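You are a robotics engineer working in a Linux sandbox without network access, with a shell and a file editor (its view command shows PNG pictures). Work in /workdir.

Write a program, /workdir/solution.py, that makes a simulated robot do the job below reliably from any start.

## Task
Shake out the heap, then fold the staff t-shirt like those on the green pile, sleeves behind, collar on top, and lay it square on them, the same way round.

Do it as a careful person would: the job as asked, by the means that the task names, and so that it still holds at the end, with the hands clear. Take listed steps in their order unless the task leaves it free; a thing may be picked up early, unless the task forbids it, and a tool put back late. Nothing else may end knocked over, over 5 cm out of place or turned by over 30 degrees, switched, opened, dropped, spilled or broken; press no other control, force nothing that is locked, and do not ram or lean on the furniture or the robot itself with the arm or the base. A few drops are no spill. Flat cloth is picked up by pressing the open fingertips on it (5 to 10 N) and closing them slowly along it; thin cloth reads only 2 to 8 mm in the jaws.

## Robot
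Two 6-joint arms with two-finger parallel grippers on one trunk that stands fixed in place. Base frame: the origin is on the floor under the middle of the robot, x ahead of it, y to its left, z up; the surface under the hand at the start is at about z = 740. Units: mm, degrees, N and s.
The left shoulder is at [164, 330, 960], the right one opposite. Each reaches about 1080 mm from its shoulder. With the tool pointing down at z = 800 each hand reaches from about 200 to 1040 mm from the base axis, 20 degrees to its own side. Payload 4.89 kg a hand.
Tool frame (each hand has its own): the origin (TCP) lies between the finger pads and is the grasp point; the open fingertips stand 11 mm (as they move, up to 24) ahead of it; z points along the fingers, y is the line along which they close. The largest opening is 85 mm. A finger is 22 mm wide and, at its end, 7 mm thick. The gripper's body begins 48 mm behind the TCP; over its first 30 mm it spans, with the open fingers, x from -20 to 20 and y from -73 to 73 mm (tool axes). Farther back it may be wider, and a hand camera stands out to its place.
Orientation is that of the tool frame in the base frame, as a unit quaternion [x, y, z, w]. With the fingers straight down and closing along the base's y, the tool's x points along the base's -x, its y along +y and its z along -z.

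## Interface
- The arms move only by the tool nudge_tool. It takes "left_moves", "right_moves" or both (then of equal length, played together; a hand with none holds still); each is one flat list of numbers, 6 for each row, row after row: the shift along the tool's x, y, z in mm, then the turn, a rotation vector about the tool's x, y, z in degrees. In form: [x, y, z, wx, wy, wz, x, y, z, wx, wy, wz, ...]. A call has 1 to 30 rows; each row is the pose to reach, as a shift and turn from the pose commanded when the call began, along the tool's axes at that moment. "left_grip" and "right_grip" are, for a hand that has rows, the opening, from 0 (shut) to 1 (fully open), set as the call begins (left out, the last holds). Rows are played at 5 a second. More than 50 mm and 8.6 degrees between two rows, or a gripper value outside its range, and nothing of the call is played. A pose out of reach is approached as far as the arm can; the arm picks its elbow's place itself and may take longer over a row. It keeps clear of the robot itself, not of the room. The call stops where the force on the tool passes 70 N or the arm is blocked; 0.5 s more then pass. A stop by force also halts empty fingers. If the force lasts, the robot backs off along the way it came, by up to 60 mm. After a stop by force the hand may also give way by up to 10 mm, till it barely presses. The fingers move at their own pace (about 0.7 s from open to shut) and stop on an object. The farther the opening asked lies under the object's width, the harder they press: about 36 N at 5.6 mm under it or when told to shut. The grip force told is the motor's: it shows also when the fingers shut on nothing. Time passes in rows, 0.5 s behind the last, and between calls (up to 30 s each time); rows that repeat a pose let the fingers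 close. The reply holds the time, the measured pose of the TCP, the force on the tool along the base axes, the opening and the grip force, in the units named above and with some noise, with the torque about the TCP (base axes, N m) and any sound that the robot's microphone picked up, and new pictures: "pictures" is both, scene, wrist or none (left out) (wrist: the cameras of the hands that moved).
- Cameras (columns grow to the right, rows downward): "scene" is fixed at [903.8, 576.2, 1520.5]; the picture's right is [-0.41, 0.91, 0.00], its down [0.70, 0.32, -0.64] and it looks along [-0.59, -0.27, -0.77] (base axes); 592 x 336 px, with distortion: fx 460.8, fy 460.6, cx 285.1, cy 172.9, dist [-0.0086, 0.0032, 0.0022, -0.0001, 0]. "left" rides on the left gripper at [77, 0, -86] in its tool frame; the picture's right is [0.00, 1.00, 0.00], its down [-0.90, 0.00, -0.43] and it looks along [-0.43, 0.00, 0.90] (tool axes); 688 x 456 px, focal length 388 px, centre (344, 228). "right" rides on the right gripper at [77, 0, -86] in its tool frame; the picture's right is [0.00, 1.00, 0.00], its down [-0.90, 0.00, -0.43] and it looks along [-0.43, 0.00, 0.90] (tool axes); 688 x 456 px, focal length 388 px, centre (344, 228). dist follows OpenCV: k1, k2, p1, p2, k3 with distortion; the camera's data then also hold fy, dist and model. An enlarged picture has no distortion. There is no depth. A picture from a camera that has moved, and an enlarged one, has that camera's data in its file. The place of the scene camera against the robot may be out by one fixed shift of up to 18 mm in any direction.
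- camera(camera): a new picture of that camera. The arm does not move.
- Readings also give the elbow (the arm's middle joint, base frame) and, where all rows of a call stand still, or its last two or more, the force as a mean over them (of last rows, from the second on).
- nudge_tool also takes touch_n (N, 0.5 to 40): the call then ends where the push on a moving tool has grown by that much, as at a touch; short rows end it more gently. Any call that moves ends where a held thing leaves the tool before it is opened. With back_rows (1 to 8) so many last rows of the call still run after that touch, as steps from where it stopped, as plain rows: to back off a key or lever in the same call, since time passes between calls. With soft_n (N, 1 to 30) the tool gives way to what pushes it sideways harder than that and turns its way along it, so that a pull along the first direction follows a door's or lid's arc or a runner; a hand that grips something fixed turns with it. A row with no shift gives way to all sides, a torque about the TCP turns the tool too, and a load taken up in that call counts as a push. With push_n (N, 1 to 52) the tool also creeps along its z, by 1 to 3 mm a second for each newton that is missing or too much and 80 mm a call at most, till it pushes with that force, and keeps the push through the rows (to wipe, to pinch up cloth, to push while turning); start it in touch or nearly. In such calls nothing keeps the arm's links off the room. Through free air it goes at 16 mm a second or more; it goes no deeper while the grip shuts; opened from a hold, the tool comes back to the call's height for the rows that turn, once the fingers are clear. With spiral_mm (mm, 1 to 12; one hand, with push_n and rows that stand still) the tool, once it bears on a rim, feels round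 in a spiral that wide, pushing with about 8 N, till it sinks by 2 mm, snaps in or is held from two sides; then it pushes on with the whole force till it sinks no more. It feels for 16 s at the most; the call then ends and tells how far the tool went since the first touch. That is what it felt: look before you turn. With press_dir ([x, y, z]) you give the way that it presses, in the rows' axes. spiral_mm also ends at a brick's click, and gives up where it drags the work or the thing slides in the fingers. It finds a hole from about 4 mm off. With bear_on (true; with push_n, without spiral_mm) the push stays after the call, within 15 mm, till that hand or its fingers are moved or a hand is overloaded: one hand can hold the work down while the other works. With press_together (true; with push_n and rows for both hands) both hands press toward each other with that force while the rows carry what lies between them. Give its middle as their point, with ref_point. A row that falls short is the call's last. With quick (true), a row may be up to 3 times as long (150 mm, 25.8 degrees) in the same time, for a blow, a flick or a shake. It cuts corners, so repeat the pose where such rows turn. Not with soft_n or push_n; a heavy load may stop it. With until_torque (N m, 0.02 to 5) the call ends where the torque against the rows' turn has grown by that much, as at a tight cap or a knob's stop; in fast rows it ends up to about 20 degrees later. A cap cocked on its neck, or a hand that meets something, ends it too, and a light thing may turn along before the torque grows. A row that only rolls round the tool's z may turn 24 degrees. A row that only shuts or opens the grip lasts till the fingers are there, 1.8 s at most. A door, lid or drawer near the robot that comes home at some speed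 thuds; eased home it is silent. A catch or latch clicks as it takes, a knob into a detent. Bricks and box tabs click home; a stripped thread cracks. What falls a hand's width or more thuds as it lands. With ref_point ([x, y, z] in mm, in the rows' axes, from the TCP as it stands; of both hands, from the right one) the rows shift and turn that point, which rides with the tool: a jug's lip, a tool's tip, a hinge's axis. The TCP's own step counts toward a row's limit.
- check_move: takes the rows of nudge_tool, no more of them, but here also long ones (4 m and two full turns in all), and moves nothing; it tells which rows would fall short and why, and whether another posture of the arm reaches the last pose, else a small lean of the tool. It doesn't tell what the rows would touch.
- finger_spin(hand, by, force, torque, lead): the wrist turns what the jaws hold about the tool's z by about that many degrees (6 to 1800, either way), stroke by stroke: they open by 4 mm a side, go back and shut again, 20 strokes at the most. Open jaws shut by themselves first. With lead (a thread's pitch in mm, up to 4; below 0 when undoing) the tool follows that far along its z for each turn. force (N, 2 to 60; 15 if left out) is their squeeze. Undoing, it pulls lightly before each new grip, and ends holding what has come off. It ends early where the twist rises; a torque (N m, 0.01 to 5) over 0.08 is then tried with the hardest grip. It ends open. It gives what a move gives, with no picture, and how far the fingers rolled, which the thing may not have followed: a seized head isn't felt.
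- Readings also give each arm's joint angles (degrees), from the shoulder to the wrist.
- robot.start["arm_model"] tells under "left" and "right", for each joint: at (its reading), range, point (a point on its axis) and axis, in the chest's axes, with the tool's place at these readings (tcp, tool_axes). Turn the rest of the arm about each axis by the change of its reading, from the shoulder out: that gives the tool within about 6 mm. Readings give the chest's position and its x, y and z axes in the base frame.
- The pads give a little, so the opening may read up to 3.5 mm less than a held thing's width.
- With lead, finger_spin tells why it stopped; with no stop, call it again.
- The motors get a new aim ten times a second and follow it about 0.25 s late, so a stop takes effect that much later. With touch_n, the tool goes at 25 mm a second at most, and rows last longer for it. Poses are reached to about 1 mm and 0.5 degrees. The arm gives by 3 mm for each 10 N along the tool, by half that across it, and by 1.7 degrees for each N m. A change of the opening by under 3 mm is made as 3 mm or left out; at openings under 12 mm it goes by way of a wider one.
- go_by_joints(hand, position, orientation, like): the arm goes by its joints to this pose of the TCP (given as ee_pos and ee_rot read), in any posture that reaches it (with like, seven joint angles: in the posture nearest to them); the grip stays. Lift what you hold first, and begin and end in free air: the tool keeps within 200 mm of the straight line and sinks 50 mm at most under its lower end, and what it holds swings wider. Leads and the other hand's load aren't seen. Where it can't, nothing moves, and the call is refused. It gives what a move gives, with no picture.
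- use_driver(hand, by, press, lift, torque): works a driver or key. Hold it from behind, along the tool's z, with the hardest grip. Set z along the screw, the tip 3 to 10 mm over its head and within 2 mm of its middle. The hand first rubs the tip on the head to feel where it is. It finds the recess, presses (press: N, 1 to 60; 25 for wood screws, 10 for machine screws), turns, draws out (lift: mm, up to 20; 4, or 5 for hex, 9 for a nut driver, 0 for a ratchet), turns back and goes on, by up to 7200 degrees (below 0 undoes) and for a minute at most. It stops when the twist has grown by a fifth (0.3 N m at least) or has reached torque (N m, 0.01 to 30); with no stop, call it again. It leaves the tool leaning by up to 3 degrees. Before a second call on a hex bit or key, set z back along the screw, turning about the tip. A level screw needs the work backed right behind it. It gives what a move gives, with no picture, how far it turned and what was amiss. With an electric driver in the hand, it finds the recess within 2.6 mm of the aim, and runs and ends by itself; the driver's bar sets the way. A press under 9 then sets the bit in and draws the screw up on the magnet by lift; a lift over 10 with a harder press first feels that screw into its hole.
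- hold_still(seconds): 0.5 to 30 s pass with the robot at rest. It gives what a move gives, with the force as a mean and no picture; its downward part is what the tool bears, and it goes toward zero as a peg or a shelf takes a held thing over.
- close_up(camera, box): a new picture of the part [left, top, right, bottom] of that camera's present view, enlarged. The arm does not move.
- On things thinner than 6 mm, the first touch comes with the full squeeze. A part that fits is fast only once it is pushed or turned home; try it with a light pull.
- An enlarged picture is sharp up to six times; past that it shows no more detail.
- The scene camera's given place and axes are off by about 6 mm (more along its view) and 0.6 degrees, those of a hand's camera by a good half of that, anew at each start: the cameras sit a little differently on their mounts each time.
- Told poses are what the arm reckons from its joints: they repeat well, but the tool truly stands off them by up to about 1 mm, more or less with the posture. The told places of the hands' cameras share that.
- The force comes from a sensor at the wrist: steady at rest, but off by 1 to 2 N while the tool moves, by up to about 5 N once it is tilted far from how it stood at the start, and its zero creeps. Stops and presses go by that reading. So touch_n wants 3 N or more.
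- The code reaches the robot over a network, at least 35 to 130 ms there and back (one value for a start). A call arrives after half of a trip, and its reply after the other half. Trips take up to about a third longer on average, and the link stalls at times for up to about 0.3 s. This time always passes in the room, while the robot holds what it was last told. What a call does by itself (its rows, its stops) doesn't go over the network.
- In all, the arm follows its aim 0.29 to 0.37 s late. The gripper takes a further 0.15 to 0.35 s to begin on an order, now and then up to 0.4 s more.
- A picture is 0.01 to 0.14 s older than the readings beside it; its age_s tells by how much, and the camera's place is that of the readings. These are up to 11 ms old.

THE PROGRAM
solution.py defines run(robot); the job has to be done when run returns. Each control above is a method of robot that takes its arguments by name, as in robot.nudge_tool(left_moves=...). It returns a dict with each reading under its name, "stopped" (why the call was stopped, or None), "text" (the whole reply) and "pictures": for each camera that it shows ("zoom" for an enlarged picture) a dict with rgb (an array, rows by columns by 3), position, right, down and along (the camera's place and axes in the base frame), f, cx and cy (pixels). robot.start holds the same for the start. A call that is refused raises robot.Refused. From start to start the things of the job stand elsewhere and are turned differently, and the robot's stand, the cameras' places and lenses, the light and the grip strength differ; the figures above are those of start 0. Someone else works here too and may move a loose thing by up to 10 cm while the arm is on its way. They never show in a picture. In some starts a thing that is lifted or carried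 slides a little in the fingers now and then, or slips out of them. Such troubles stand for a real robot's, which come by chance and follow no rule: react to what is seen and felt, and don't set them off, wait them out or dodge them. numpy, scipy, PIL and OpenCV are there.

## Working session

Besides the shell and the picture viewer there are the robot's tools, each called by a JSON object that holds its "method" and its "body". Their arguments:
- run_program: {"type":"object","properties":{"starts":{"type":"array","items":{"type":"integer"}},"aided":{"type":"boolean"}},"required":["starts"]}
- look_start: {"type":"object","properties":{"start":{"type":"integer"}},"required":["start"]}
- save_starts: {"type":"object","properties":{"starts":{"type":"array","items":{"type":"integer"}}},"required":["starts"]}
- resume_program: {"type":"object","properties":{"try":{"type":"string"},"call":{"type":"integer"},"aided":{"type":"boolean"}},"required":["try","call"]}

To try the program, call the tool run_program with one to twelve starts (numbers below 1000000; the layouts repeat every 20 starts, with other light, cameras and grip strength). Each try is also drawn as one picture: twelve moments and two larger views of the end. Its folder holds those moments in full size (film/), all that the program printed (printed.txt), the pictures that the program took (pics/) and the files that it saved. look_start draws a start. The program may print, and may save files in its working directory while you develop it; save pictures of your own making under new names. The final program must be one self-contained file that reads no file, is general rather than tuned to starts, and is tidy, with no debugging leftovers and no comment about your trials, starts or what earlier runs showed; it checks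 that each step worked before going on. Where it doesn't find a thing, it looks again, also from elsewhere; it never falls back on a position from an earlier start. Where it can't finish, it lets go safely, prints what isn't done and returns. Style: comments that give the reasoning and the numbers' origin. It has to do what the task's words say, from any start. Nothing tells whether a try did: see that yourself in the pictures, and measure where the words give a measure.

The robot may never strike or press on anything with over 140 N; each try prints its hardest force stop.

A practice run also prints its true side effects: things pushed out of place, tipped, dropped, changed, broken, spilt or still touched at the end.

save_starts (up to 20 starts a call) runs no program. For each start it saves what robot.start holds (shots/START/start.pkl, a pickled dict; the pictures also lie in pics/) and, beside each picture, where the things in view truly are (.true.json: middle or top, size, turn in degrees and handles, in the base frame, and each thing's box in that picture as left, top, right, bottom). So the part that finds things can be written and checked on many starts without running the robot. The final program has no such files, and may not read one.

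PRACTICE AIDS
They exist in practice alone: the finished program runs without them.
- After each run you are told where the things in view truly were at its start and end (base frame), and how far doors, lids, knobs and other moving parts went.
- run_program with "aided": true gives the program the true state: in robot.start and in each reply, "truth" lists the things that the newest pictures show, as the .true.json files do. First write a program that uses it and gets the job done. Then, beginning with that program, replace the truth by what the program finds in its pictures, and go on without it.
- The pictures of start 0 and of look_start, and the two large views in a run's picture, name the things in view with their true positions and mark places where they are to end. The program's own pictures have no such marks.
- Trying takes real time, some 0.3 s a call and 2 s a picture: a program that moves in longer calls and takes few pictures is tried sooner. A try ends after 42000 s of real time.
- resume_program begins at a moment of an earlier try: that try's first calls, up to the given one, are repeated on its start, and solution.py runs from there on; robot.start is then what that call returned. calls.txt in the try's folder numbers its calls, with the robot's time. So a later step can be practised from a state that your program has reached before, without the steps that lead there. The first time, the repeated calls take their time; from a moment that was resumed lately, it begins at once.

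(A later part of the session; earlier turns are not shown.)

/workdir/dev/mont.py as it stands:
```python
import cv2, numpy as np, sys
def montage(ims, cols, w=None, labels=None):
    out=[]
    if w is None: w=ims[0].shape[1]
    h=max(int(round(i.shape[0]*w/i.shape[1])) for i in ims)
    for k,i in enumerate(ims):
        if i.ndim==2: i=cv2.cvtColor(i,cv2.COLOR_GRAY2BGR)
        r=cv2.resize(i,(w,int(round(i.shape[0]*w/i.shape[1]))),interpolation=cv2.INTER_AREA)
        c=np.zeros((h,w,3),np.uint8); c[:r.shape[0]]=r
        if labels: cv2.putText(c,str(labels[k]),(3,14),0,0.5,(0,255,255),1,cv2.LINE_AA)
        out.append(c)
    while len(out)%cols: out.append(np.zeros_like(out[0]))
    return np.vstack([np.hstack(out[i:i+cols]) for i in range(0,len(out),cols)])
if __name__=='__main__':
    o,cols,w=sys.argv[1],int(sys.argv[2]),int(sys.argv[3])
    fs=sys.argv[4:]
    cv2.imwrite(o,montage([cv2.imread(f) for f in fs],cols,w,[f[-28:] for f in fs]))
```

View /tmp/a.jpg

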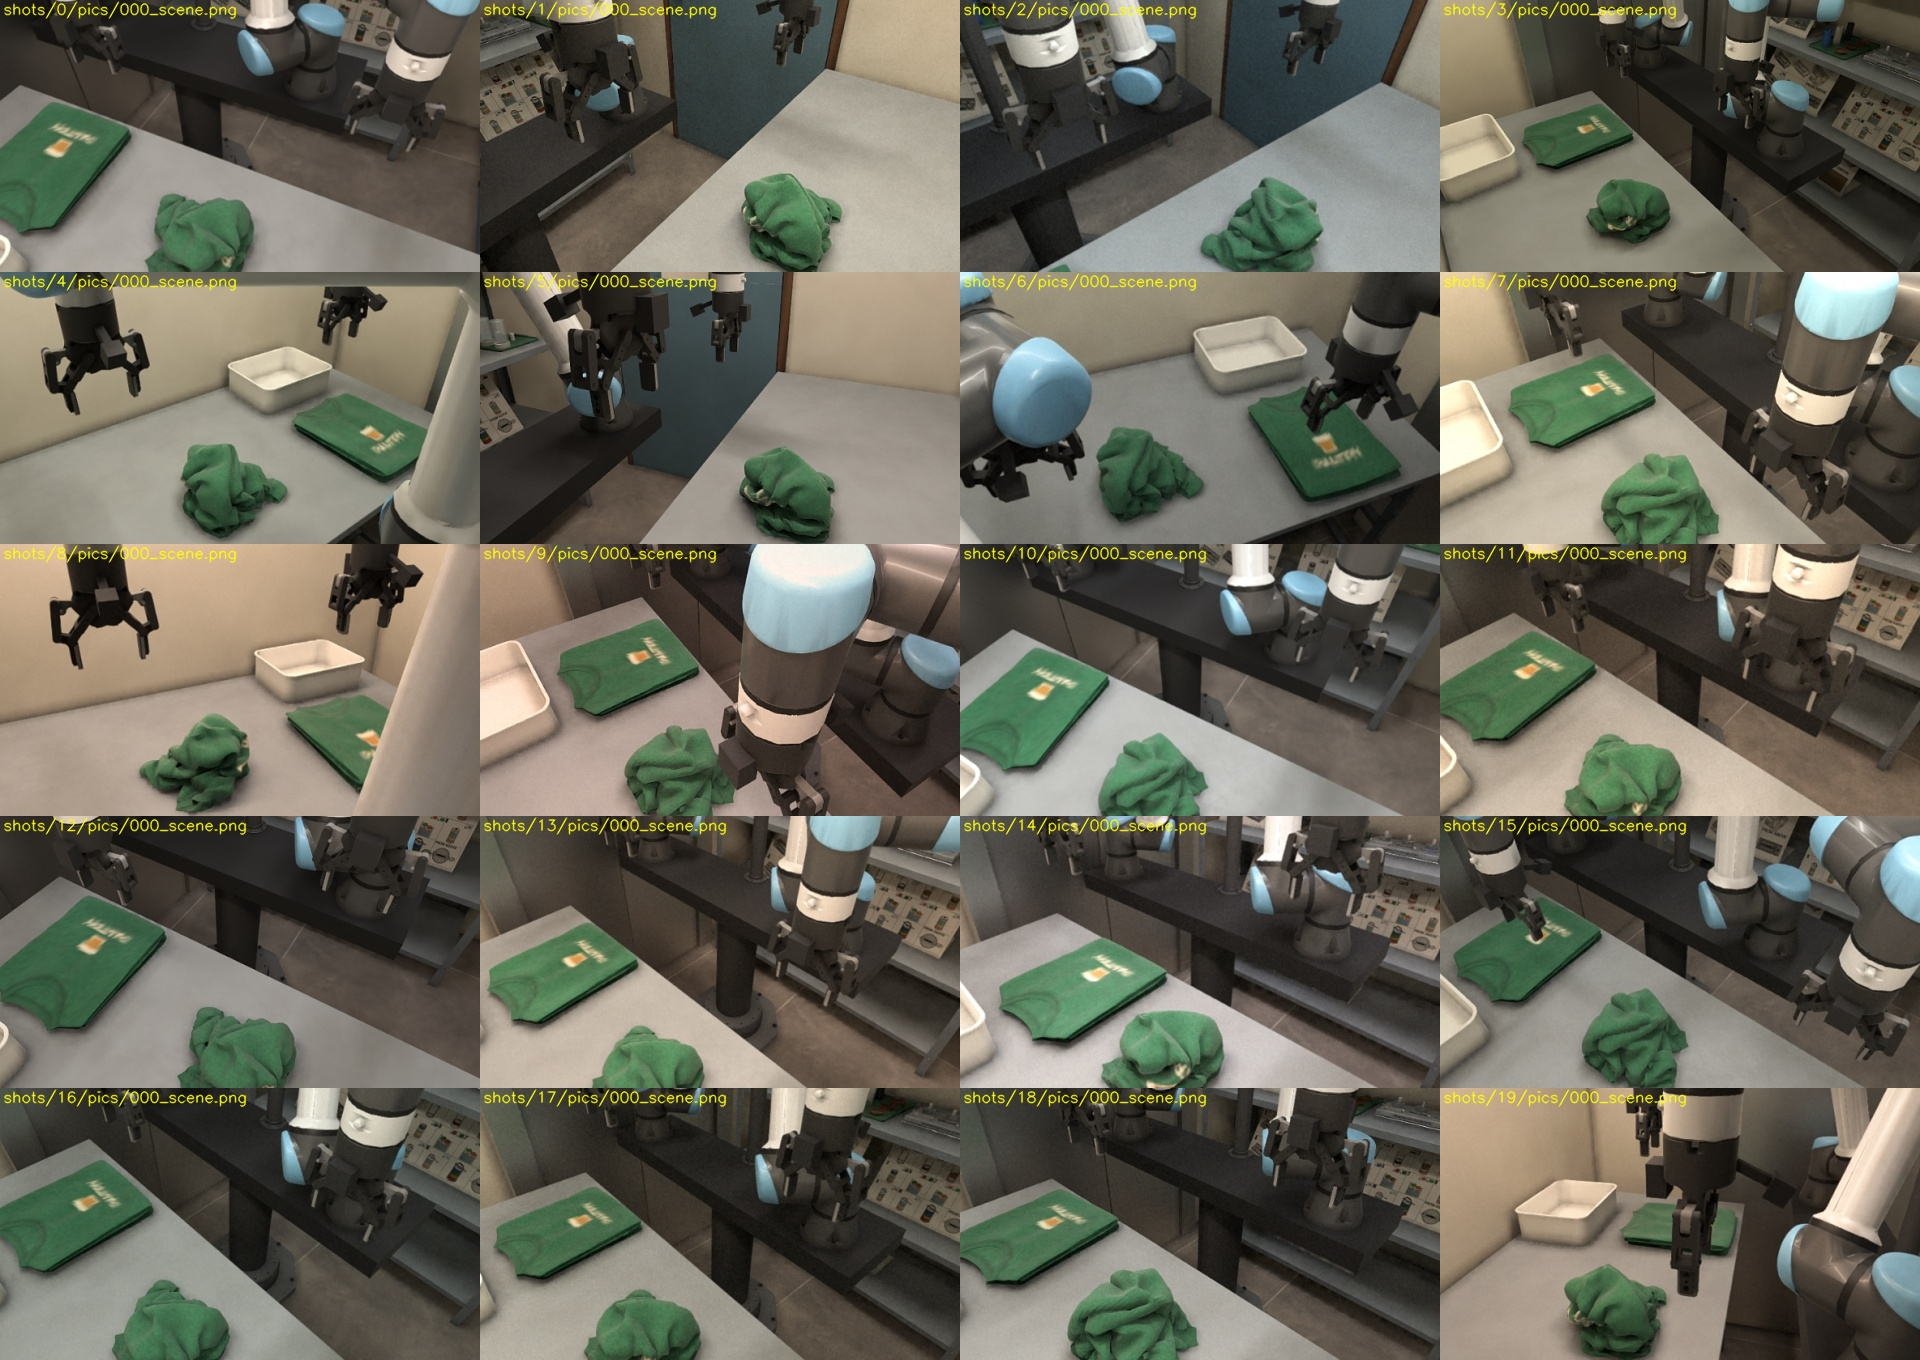

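```bash
cd /workdir; python3 dev/mont.py /tmp/a.jpg 5 380 $(for i in $(seq 0 19); do echo shots/$i/pics/000_right.png; done); python3 - <<'E'
import pickle
for i in range(20):
    s=pickle.load(open(f'shots/{i}/start.pkl','rb'))
    print(i,[(c,p['rgb'].shape,p['f'],p['cx'],p['cy'],p.get('dist')) for c,p in s['pictures'].items() if c!='scene'], s['pictures']['scene']['rgb'].shape, s['pictures']['right']['position']-s['right_ee_pos'], s['pictures']['right']['along'],s['arm_model']['left']['point'][0])
E
```

```text
0 [('right', (456, 688, 3), 388.5, 344.0, 228.0, None), ('left', (456, 688, 3), 388.5, 344.0, 228.0, None)] (336, 592, 3) [-77.2   0.3  86.3] [ 0.4307 -0.0012 -0.9025] [60.0, 420.0, 0.0]
1 [('right', (456, 688, 3), 388.5, 344.0, 228.0, None), ('left', (456, 688, 3), 388.5, 344.0, 228.0, None)] (336, 592, 3) [-77.   -0.3  86.3] [ 0.4316 -0.     -0.9021] [60.0, 420.0, 0.0]
2 [('right', (456, 688, 3), 388.5, 344.0, 228.0, None), ('left', (456, 688, 3), 388.5, 344.0, 228.0, None)] (336, 592, 3) [-76.4   0.6  86.3] [ 4.294e-01  5.000e-04 -9.031e-01] [60.0, 420.0, 0.0]
3 [('right', (456, 688, 3), 388.5, 344.0, 228.0, None), ('left', (456, 688, 3), 388.5, 344.0, 228.0, None)] (336, 592, 3) [-76.5  -0.1  86.2] [ 0.4293 -0.0015 -0.9031] [60.0, 420.0, 0.0]
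4 [('right', (456, 688, 3), 388.5, 344.0, 228.0, None), ('left', (456, 688, 3), 388.5, 344.0, 228.0, None)] (336, 592, 3) [-76.9   0.3  86.2] [ 4.301e-01 -4.000e-04 -9.028e-01] [60.0, 420.0, 0.0]
5 [('right', (456, 688, 3), 388.5, 344.0, 228.0, None), ('left', (456, 688, 3), 388.5, 344.0, 228.0, None)] (336, 592, 3) [-78.5   0.5  85.6] [ 4.303e-01  1.000e-04 -9.027e-01] [60.0, 420.0, 0.0]
6 [('right', (456, 688, 3), 388.5, 344.0, 228.0, None), ('left', (456, 688, 3), 388.5, 344.0, 228.0, None)] (336, 592, 3) [-76.9  -0.4  86.4] [ 4.310e-01 -6.000e-04 -9.024e-01] [60.0, 420.0, 0.0]
7 [('right', (456, 688, 3), 388.5, 344.0, 228.0, None), ('left', (456, 688, 3), 388.5, 344.0, 228.0, None)] (336, 592, 3) [-77.2  -0.2  86.5] [ 0.4303  0.0022 -0.9027] [60.0, 420.0, 0.0]
8 [('right', (456, 688, 3), 388.5, 344.0, 228.0, None), ('left', (456, 688, 3), 388.5, 344.0, 228.0, None)] (336, 592, 3) [-76.3   0.4  86.2] [ 4.288e-01 -3.000e-04 -9.034e-01] [60.0, 420.0, 0.0]
9 [('right', (456, 688, 3), 388.5, 344.0, 228.0, None), ('left', (456, 688, 3), 388.5, 344.0, 228.0, None)] (336, 592, 3) [-76.5   0.6  86.5] [ 4.299e-01  1.000e-04 -9.029e-01] [60.0, 420.0, 0.0]
10 [('right', (456, 688, 3), 388.5, 344.0, 228.0, None), ('left', (456, 688, 3), 388.5, 344.0, 228.0, None)] (336, 592, 3) [-76.3  -0.1  86.2] [ 4.309e-01 -9.000e-04 -9.024e-01] [60.0, 420.0, 0.0]
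11 [('right', (456, 688, 3), 388.5, 344.0, 228.0, None), ('left', (456, 688, 3), 388.5, 344.0, 228.0, None)] (336, 592, 3) [-76.6   0.2  86.3] [ 0.4298 -0.0017 -0.9029] [60.0, 420.0, 0.0]
12 [('right', (456, 688, 3), 388.5, 344.0, 228.0, None), ('left', (456, 688, 3), 388.5, 344.0, 228.0, None)] (336, 592, 3) [-76.3  -0.1  86.6] [ 0.4299  0.0012 -0.9028] [60.0, 420.0, 0.0]
13 [('right', (456, 688, 3), 388.5, 344.0, 228.0, None), ('left', (456, 688, 3), 388.5, 344.0, 228.0, None)] (336, 592, 3) [-77.3   0.4  86.4] [ 0.4311  0.0015 -0.9023] [60.0, 420.0, 0.0]
14 [('right', (456, 688, 3), 388.5, 344.0, 228.0, None), ('left', (456, 688, 3), 388.5, 344.0, 228.0, None)] (336, 592, 3) [-76.4   0.   86.2] [ 4.313e-01 -6.000e-04 -9.023e-01] [60.0, 420.0, 0.0]
15 [('right', (456, 688, 3), 388.5, 344.0, 228.0, None), ('left', (456, 688, 3), 388.5, 344.0, 228.0, None)] (336, 592, 3) [-77.   -0.6  86.1] [ 4.296e-01  6.000e-04 -9.031e-01] [60.0, 420.0, 0.0]
16 [('right', (456, 688, 3), 388.5, 344.0, 228.0, None), ('left', (456, 688, 3), 388.5, 344.0, 228.0, None)] (336, 592, 3) [-77.5  -0.2  86.4] [ 0.4304  0.002  -0.9026] [60.0, 420.0, 0.0]
17 [('right', (456, 688, 3), 388.5, 344.0, 228.0, None), ('left', (456, 688, 3), 388.5, 344.0, 228.0, None)] (336, 592, 3) [-77.5  -0.1  85.8] [ 4.285e-01  2.000e-04 -9.036e-01] [60.0, 420.0, 0.0]
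18 [('right', (456, 688, 3), 388.5, 344.0, 228.0, None), ('left', (456, 688, 3), 388.5, 344.0, 228.0, None)] (336, 592, 3) [-77.3   0.2  86.3] [ 4.311e-01 -8.000e-04 -9.023e-01] [60.0, 420.0, 0.0]
19 [('right', (456, 688, 3), 388.5, 344.0, 228.0, None), ('left', (456, 688, 3), 388.5, 344.0, 228.0, None)] (336, 592, 3) [-77.2   0.4  86.4] [ 0.4294  0.0022 -0.9031] [60.0, 420.0, 0.0]
```

View /tmp/a.jpg

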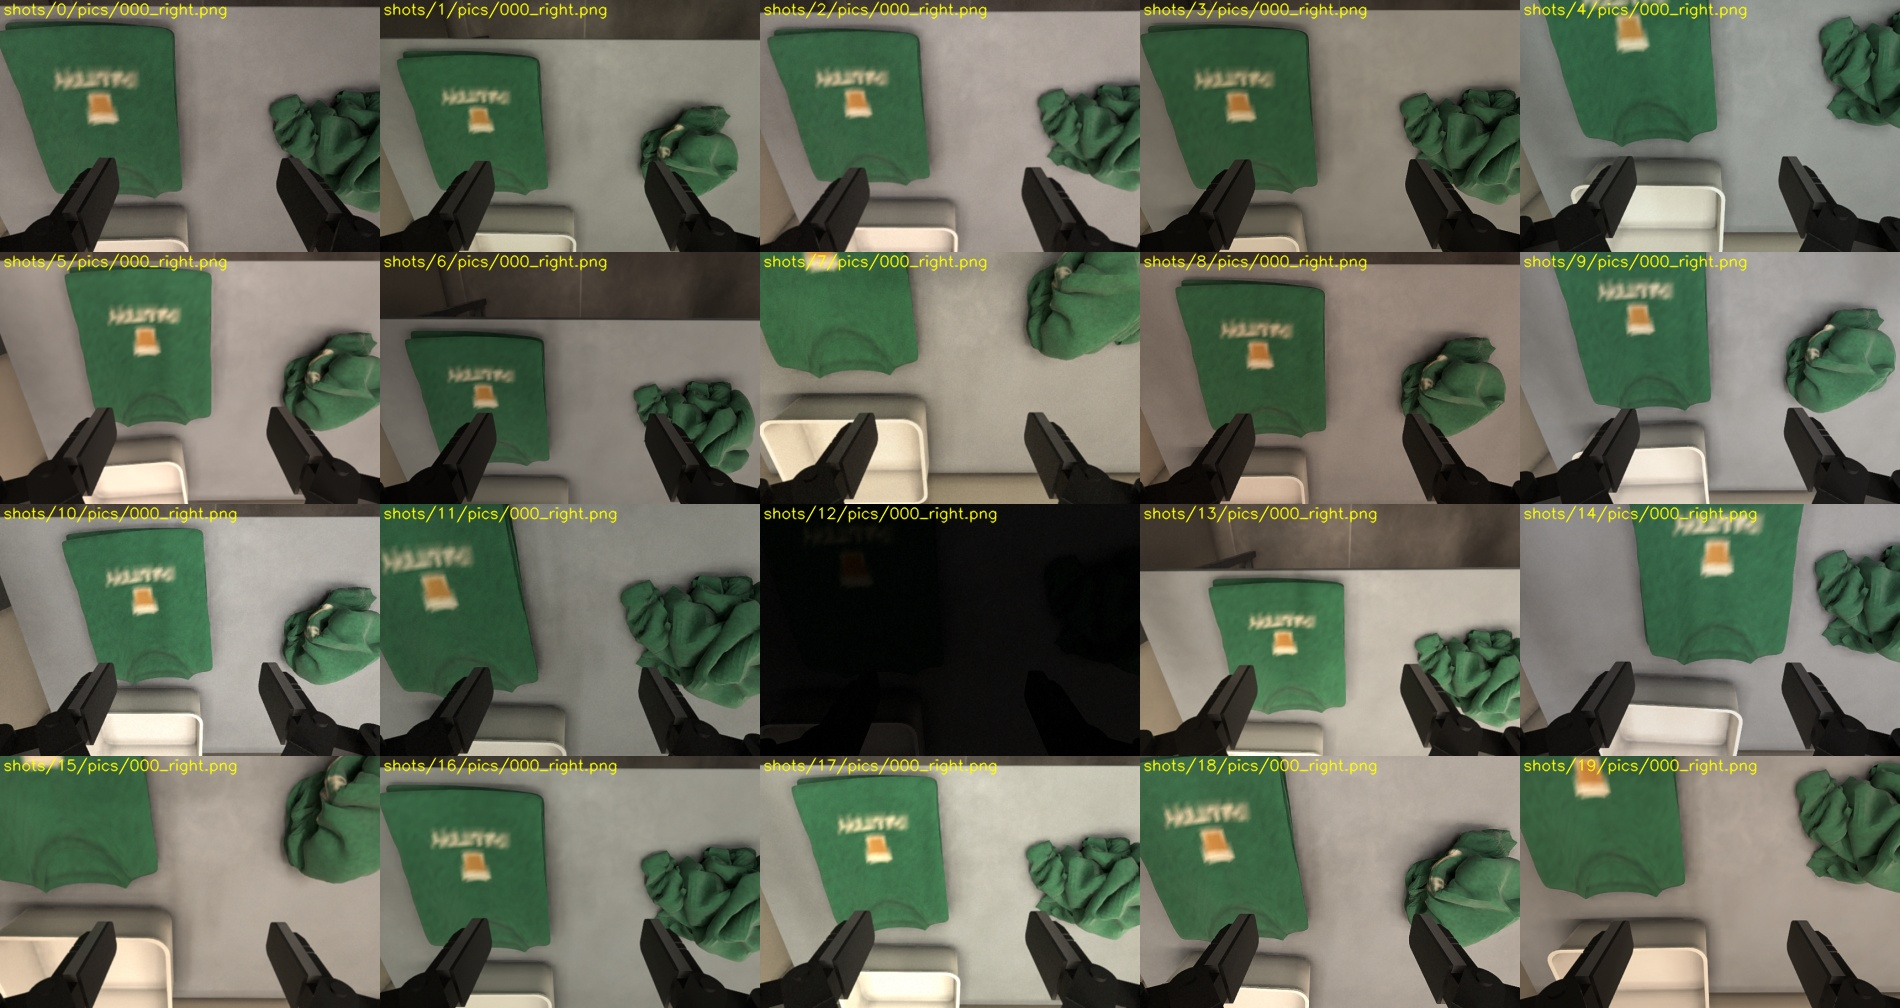

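```bash
cd /workdir; cat > dev/lib0.py <<'E'
import time, pickle, os
import numpy as np, cv2
from scipy.spatial.transform import Rotation as Rot, Slerp
H=('left','right')
def down(yaw=0., pitch=0., roll=0.):
    """fingers down, closing along y; yaw about z; pitch>0 leans fingers toward +x (before yaw); roll>0 toward +y"""
    return Rot.from_euler('z',yaw,degrees=True)*Rot.from_euler('x',roll,degrees=True)*Rot.from_euler('y',180-pitch,degrees=True)
def frame(z,x):
    z=np.array(z,float); z/=np.linalg.norm(z); x=np.array(x,float); x-=z*(x@z); x/=np.linalg.norm(x)
    return Rot.from_matrix(np.column_stack([x,np.cross(z,x),z]))
class Bot:
    def __init__(s,robot):
        s.r=robot; s.last=robot.start; s.n=0; s.t0=time.time(); s.log=[]
        s.cmd={h:s.pose(h) for h in H}
    def pose(s,h): return np.array(s.last[h+'_ee_pos'],float), Rot.from_quat(s.last[h+'_ee_rot'])
    def note(s,tag):
        l=s.last
        print(f"[{tag}] t={l['t']:.1f} real={time.time()-s.t0:.0f} stop={l['stopped']}", *[f"{h[0]}:{np.round(l[h+'_ee_pos']).tolist()} F{l[h+'_force']} w{l[h+'_grip_width']}" for h in H], flush=True)
    def rows(s,h,poses):
        p0,R0=s.cmd[h]; out=[]
        for p,R in poses: out+= list(R0.inv().apply(np.array(p,float)-p0))+list((R0.inv()*R).as_rotvec(degrees=True))
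        return [float(v) for v in out]
    def play(s,paths,grips=None,tag='play',**kw):
        n=len(next(iter(paths.values())))
        for a in range(0,n,30):
            args={h+'_moves':s.rows(h,p[a:a+30]) for h,p in paths.items()}
            if grips: args.update({h+'_grip':float(g) for h,g in grips.items()})
            s.last=s.r.nudge_tool(**args,**kw)
            for h,p in paths.items():
                q=p[a:a+30][-1]
                m=s.pose(h)
                if s.last['stopped'] or 'push_n' in kw or np.linalg.norm(m[0]-q[0])>12: s.cmd[h]=m
                else: s.cmd[h]=(np.array(q[0],float),q[1])
            if s.last['stopped']: break
        s.note(tag)
        if s.last['stopped'] or 'short' in s.last['text']: print('   ',[l for l in s.last['text'].split('\n') if not l.startswith(('left_','right_','chest','t:'))])
        return s.last
    def go(s,step=45.,turn=8.,grips=None,hold=0,tag='go',via=None,**kw):
        goals={h:kw.pop(h) for h in H if h in kw}
        goals={h:(g if isinstance(g,list) else [g]) for h,g in goals.items()}
        cur={h:s.cmd[h] for h in goals}; paths={h:[] for h in goals}
        for k in range(max(len(g) for g in goals.values())):
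            tg={}
            for h,g in goals.items():
                p,R=g[min(k,len(g)-1)]; tg[h]=(np.array(p,float), cur[h][1] if R is None else R)
            n=max(max(np.linalg.norm(tg[h][0]-cur[h][0])/step,np.degrees((cur[h][1].inv()*tg[h][1]).magnitude())/turn) for h in goals)
            n=max(1,int(np.ceil(n)))
            for h in goals:
                rv=(cur[h][1].inv()*tg[h][1]).as_rotvec()
                paths[h]+=[(cur[h][0]+(tg[h][0]-cur[h][0])*i/n,cur[h][1]*Rot.from_rotvec(rv*i/n)) for i in range(1,n+1)]
            cur=tg
        for h in goals: paths[h]+=[paths[h][-1]]*hold
        return s.play(paths,grips,tag,**kw)
    def grip(s,rows=1,**g):
        return s.play({h:[s.cmd[h]]*rows for h in g},g,'grip')
    def pic(s,c,tag=''):
        r=s.r.camera(camera=c); p=r['pictures'][c]
        s.log.append((tag,c,p,r.get('truth'))); return p
    def truth(s,r=None):
        for t in (r or s.last).get('truth') or []:
            if 'staff' in t['name']: print('   truth',t)
    def save(s,name='log.pkl'): pickle.dump(s.log,open(name,'wb'))
E
cat > solution.py <<'E'
import sys, os
sys.path.insert(0,'/workdir/dev')
from lib0 import *
def run(robot):
    print(os.getcwd(), os.listdir('.'), dir(robot))
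    b=Bot(robot)
    b.go(left=([450,650,1400],down(0,-10)),right=([450,50,1400],down(0,-10)))
    print(b.last['text'])
    b.pic('left'); b.pic('right'); b.note('pics')
    b.go(left=([520,800,1400],down(0,-10,15)),right=([520,-150,1400],down(0,-10)))
    b.pic('left'); b.pic('right'); b.note('pics')
    b.go(left=([607,362,950],down(0)),right=([500,-200,1200],down(0)))
    b.go(left=([607,362,840],down(0)),step=20)
    b.grip(left=0)
    print(b.last['text'])
    b.go(left=([607,362,1550],down(0)),pictures='both')
    b.truth()
    b.go(right=([560,-150,1150],frame([0,1,-0.4],[0,0,1])))
    b.pic('right'); b.note('pics')
    b.save()
E
```

```text
(no output)
```

{"method": "run_program", "body": {"starts": [0], "aided": true}}

```text
start 0: the program ran to its end; ended at 21 s after 12 calls; force stops 0; side effects: staff tee is still touched; picture: runs/003_start0/film.png
truly, at the start (base frame, mm): green staff t-shirt middle [607.0, 362.0, 784.0], its own corners (two of the hem, then the upper outer ends) [[513.0, 354.0, 744.0], [618.0, 381.0, 742.0], [527.0, 237.0, 752.0], [538.0, 422.0, 741.0]], the middle of its top edge [716.0, 331.0, 745.0], 12% lying open; folded green t-shirt middle [585.0, -94.0, 769.0], turned -89.0 degrees; folded green t-shirt middle [591.0, -102.0, 749.0], turned -91.0 degrees
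truly, at the end (base frame, mm): green staff t-shirt middle [595.0, 374.0, 1241.0], its own corners (two of the hem, then the upper outer ends) [[486.0, 319.0, 1182.0], [577.0, 367.0, 1215.0], [603.0, 313.0, 1078.0], [513.0, 393.0, 1046.0]], the middle of its top edge [625.0, 418.0, 1060.0], 9% lying open; folded green t-shirt middle [585.0, -94.0, 769.0], turned -89.0 degrees; folded green t-shirt middle [591.0, -102.0, 749.0], turned -91.0 degrees
shoulder); short by 34.0 mm and 1.0 degrees)', "left joints allow a turn about the tool's z of: [130.0, -220.0]", "right joints allow a turn about the tool's z of: [150.0, -190.0]"]
[pics] t=4.1 real=11 stop=None l:[505.0, 770.0, 1391.0] F[-0.1, 0.1, -0.3] w85.3 r:[496.0, -79.0, 1375.0] F[0.2, 2.0, -0.1] w85.3
[go] t=8.6 real=19 stop=None l:[609.0, 362.0, 951.0] F[0.3, 0.2, -0.5] w85.3 r:[499.0, -201.0, 1201.0] F[-0.6, 1.1, -0.3] w85.3
[go] t=11.3 real=51 stop=None l:[610.0, 362.0, 842.0] F[0.1, 0.2, -0.2] w85.3 r:[499.0, -201.0, 1201.0] F[-0.1, 1.0, -0.3] w85.3
[grip] t=14.1 real=125 stop=None l:[610.0, 362.0, 842.0] F[0.1, 0.1, 0.2] w8.4 r:[499.0, -201.0, 1201.0] F[-0.3, 1.0, -0.5] w85.3
t: 14.1
left_ee_pos: [609.9, 361.9, 842.1]
left_ee_rot: [-0.002, 1.0, 0.001, 0.003]
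left_force: [0.1, 0.1, 0.2]
left_mean force: [0.05, 0.18, 0.01]
left_moment: [-0.02, 0.04, 0.01]
left_grip_width: 8.4
left_gripper_force: 35.0
left_joint angles: [-8.0, 21.2, 0.0, 112.9, 134.4, 90.1, -7.8]
left_elbow: [213.0, 434.1, 1355.9]
right_ee_pos: [499.4, -200.9, 1200.6]
right_ee_rot: [-0.001, 1.0, -0.001, -0.003]
right_force: [-0.3, 1.0, -0.5]
right_mean force: [-0.17, 0.85, -0.36]
right_moment: [-0.15, -0.04, 0.02]
right_grip_width: 85.3
right_gripper_force: 0.0
right_joint angles: [10.7, -1.9, 0.0, 83.4, 81.2, 90.1, 10.6]
right_elbow: [45.1, -415.9, 1385.1]
left joints allow a turn about the tool's z of: [160.0, -180.0]
chest position: [-0.0, -0.1, 960.0]
chest axes: [[1.0, 0.0, 0.0], [0.0, 1.0, 0.0], [0.0, 0.0, 1.0]]
[go] t=17.6 real=226 stop=None l:[608.0, 362.0, 1412.0] F[0.6, 0.7, -2.1] w8.1 r:[500.0, -201.0, 1200.0] F[0.7, 0.8, -0.1] w85.3
    ['left hand out of reach, approached as far as the arm can: row 13 (row 13: joint 3 at its end (1 is at the shoulder); short by 7.0 mm and 0.0 degrees)', "left joints allow a turn about the tool's z of: [160.0, -180.0]"]
   truth {'name': 'green staff t-shirt', 'centre': [594.0, 372.0, 1240.0], 'corners': [[694.0, 395.0, 1384.0], [579.0, 484.0, 1077.0], [466.0, 356.0, 1177.0], [606.0, 282.0, 1086.0]], 'top_z': 1439.0, 'own_corners': [[482.0, 316.0, 1183.0], [576.0, 366.0, 1215.0], [602.0, 311.0, 1078.0], [512.0, 388.0, 1047.0]], 'lies_open': 0.09, 'neck': [621.0, 417.0, 1059.0]}
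[go] t=21.1 real=311 stop=None l:[608.0, 362.0, 1412.0] F[0.1, 0.2, -1.5] w8.1 r:[559.0, -152.0, 1151.0] F[-1.5, 1.3, 0.3] w85.3
[pics] t=21.1 real=314 stop=None l:[608.0, 362.0, 1412.0] F[0.1, 0.2, -1.5] w8.1 r:[559.0, -152.0, 1151.0] F[-1.5, 1.3, 0.3] w85.3
```

```bash
cd /workdir; ls -R runs/003_start0 | head -60; head -30 runs/003_start0/printed.txt | cut -c1-600; cat runs/003_start0/calls.txt | cut -c1-200
```

```text
runs/003_start0:
calls.txt
film
film.png
log.pkl
pics
printed.txt
solution.py

runs/003_start0/film:
00_0s.png
01_0s.png
02_9s.png
03_9s.png
04_9s.png
05_14s.png
06_14s.png
07_18s.png
08_18s.png
09_18s.png
10_21s.png
11_21s.png

runs/003_start0/pics:
000_left.json
000_left.png
000_right.json
000_right.png
000_scene.json
000_scene.png
002_left.json
002_left.png
003_right.json
003_right.png
005_left.json
005_left.png
006_right.json
006_right.png
012_left.json
012_left.png
012_scene.json
012_scene.png
014_right.json
014_right.png
/workdir/runs/003_start0 ['.link', 'solution.py', 'printed.txt', 'pics'] ['Refused', '__class__', '__copy__', '__deepcopy__', '__delattr__', '__dict__', '__dir__', '__doc__', '__eq__', '__firstlineno__', '__format__', '__ge__', '__getattr__', '__getattribute__', '__getstate__', '__gt__', '__hash__', '__init__', '__init_subclass__', '__le__', '__lt__', '__module__', '__ne__', '__new__', '__reduce__', '__reduce_ex__', '__repr__', '__setattr__', '__sizeof__', '__static_attributes__', '__str__', '__subclasshook__', '__weakref__', '_answer', '_n', 'start']
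[go] t=2.4 real=5 stop=None l:[446.0, 647.0, 1358.0] F[-0.1, -0.1, -0.1] w85.3 r:[454.0, 53.0, 1336.0] F[0.3, 0.3, -0.6] w85.3
    ['right hand out of reach, approached as far as the arm can: row 8 (row 8: joint 3 at its end (1 is at the shoulder); short by 25.0 mm and 1.0 degrees)', "left joints allow a turn about the tool's z of: [130.0, -220.0]", "right joints allow a turn about the tool's z of: [140.0, -210.0]"]
t: 2.4
left_ee_pos: [446.2, 646.8, 1358.4]
left_ee_rot: [0.0, 0.997, 0.0, -0.078]
left_force: [-0.1, -0.1, -0.1]
left_moment: [0.0, 0.02, -0.04]
left_grip_width: 85.3
left_gripper_force: 0.0
left_joint angles: [-44.3, 5.6, 0.0, 49.2, 48.4, 96.3, -44.0]
left_elbow: [95.0, 444.0, 1382.8]
right_ee_pos: [453.6, 52.6, 1336.2]
right_ee_rot: [0.0, 0.998, 0.001, -0.069]
right_force: [0.3, 0.3, -0.6]
right_moment: [-0.04, 0.05, 0.02]
right_grip_width: 85.3
right_gripper_force: 0.0
right_joint angles: [35.7, 38.1, 0.0, 3.7, 35.3, 85.3, 35.5]
right_elbow: [269.0, -260.9, 1295.1]
right hand out of reach, approached as far as the arm can: row 8 (row 8: joint 3 at its end (1 is at the shoulder); short by 25.0 mm and 1.0 degrees)
left joints allow a turn about the tool's z of: [130.0, -220.0]
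right joints allow a turn about the tool's z of: [140.0, -210.0]
chest position: [0.1, -0.1, 960.0]
chest axes: [[1.0, -0.0001, -0.0001], [0.0001, 1.0, 0.0], [0.0001, 0.0, 1.0]]
[pics] t=2.4 real=6 stop=None l:[446.0, 647.0, 1358.0] F[-0.1, -0.1, -0.1] w85.3 r:[454.0, 53.0, 1336.0] F[0.3, 0.3, -0.6] w85.3
[go] t=4.1 real=9 stop=None l:[505.0, 770.0, 1391.0] F[-0.1, 0.1, -0.3] w85.3 r:[496.0, -79.0, 1375.0] F[0.2, 2.0, -0.1] w85.3
    ['right hand out of reach, approached as far as the arm can: row 4 (row 4: joint 3 at its end (1 is at the shoulder); short by 34.0 mm and 1.0 degrees)', "left joints allow a turn about the tool's z of: [130.0, -220.0]", "right joints allow a turn about the tool's z of: [150.0, -190.0]"]
[pics] t=4.1 real=11 stop=None l:[505.0, 770.0, 1391.0] F[-0.1, 0.1, -0.3] w85.3 r:[496.0, -79.0, 1375.0] F[0.2, 2.0, -0.1] w85.3
[go] t=8.6 real=19 stop=None l:[609.0, 362.0, 951.0] F[0.3, 0.2, -0.5] w85.3 r:[499.0, -201.0, 1201.0] F[-0.6, 1.1, -0.3] w85.3
1 2.4 s nudge_tool
2 2.5 s camera
3 2.5 s camera
4 4.1 s nudge_tool
5 4.2 s camera
6 4.2 s camera
7 8.6 s nudge_tool
8 11.3 s nudge_tool
9 14.1 s nudge_tool
10 17.6 s nudge_tool
11 21.1 s nudge_tool
12 21.1 s camera
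```

View /workdir/runs/003_start0/film.png

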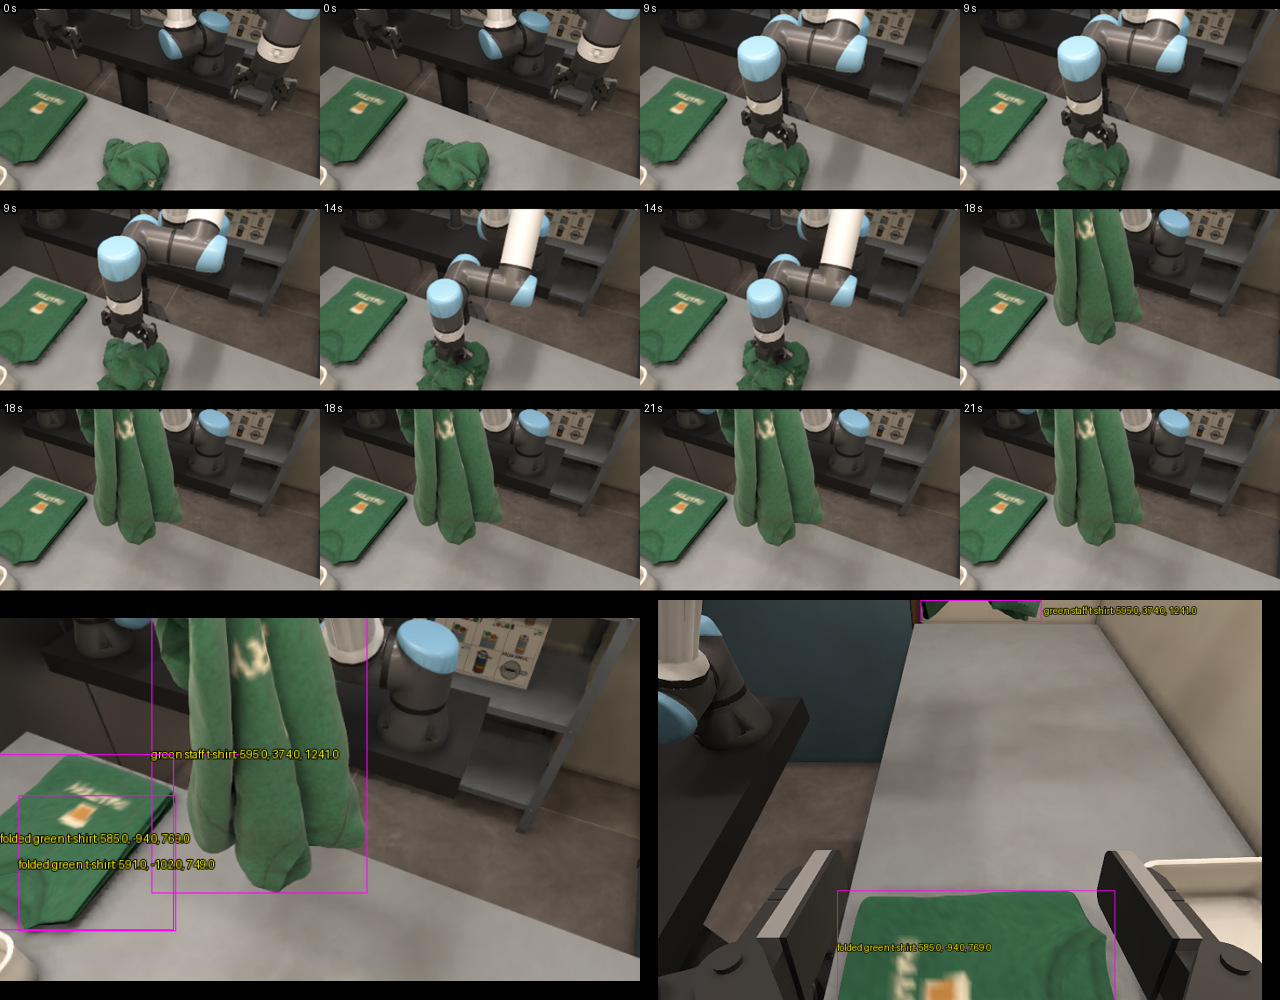

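```bash
cd /workdir; python3 dev/mont.py /tmp/a.jpg 3 640 runs/003_start0/pics/00[2-6]*.png runs/003_start0/pics/012_left.png
cat > dev/geo.py <<'E'
import numpy as np, cv2, json
def load(f):
    p=json.load(open(f[:-4]+'.json')); p={k:(np.array(v) if isinstance(v,list) else v) for k,v in p.items()}
    p['rgb']=cv2.imread(f)[:,:,::-1].copy(); return p
def ray(p,u,v):
    u=np.asarray(u,float)[...,None]; v=np.asarray(v,float)[...,None]
    return p['along']+p['right']*(u-p['cx'])/p['f']+p['down']*(v-p['cy'])/p.get('fy',p['f'])
def onz(p,u,v,z=740):
    r=ray(p,u,v); return p['position']+r*((z-p['position'][2])/r[...,2])[...,None]
def proj(p,P):
    d=np.asarray(P,float)-p['position']; z=d@p['along']
    return np.stack([p['cx']+p['f']*(d@p['right'])/z,p['cy']+p.get('fy',p['f'])*(d@p['down'])/z],-1)
def top(p,x0=250,x1=1200,y0=-500,y1=1400,z=740,res=2.):
    # picture: up = +x, left = +y
    xs=np.arange(x1,x0,-res); ys=np.arange(y1,y0,-res)
    X,Y=np.meshgrid(xs,ys,indexing='ij'); P=np.stack([X,Y,np.full_like(X,z)],-1)
    uv=proj(p,P).astype(np.float32); uv[((P-p['position'])@p['along'])<1]=-10
    return cv2.remap(p['rgb'],uv[...,0],uv[...,1],cv2.INTER_LINEAR)
def grid(im,x0=250,x1=1200,y0=-500,y1=1400,res=2.,st=100):
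    im=im.copy()
    for x in range(-(-x0//st)*st,x1,st):
        r=int((x1-x)/res); cv2.line(im,(0,r),(8,r),(255,255,0)); cv2.putText(im,str(x),(10,r+4),0,0.35,(255,255,0))
        for y in range(-(-y0//st)*st,y1,st): cv2.circle(im,(int((y1-y)/res),r),1,(255,255,0),-1)
    for y in range(-(-y0//st)*st,y1,st):
        c=int((y1-y)/res); cv2.line(im,(c,0),(c,8),(255,255,0)); cv2.putText(im,str(y),(c-10,20),0,0.35,(255,255,0))
    return im
E
cd dev; python3 - <<'E'
from geo import *
from mont import montage
ims=[grid(top(load(f'../runs/003_start0/pics/{f}.png')))[:,:,::-1] for f in ['002_left','003_right','005_left','006_right']]
cv2.imwrite('/tmp/b.jpg',montage(ims,2))
E
```

```text
(no output)
```

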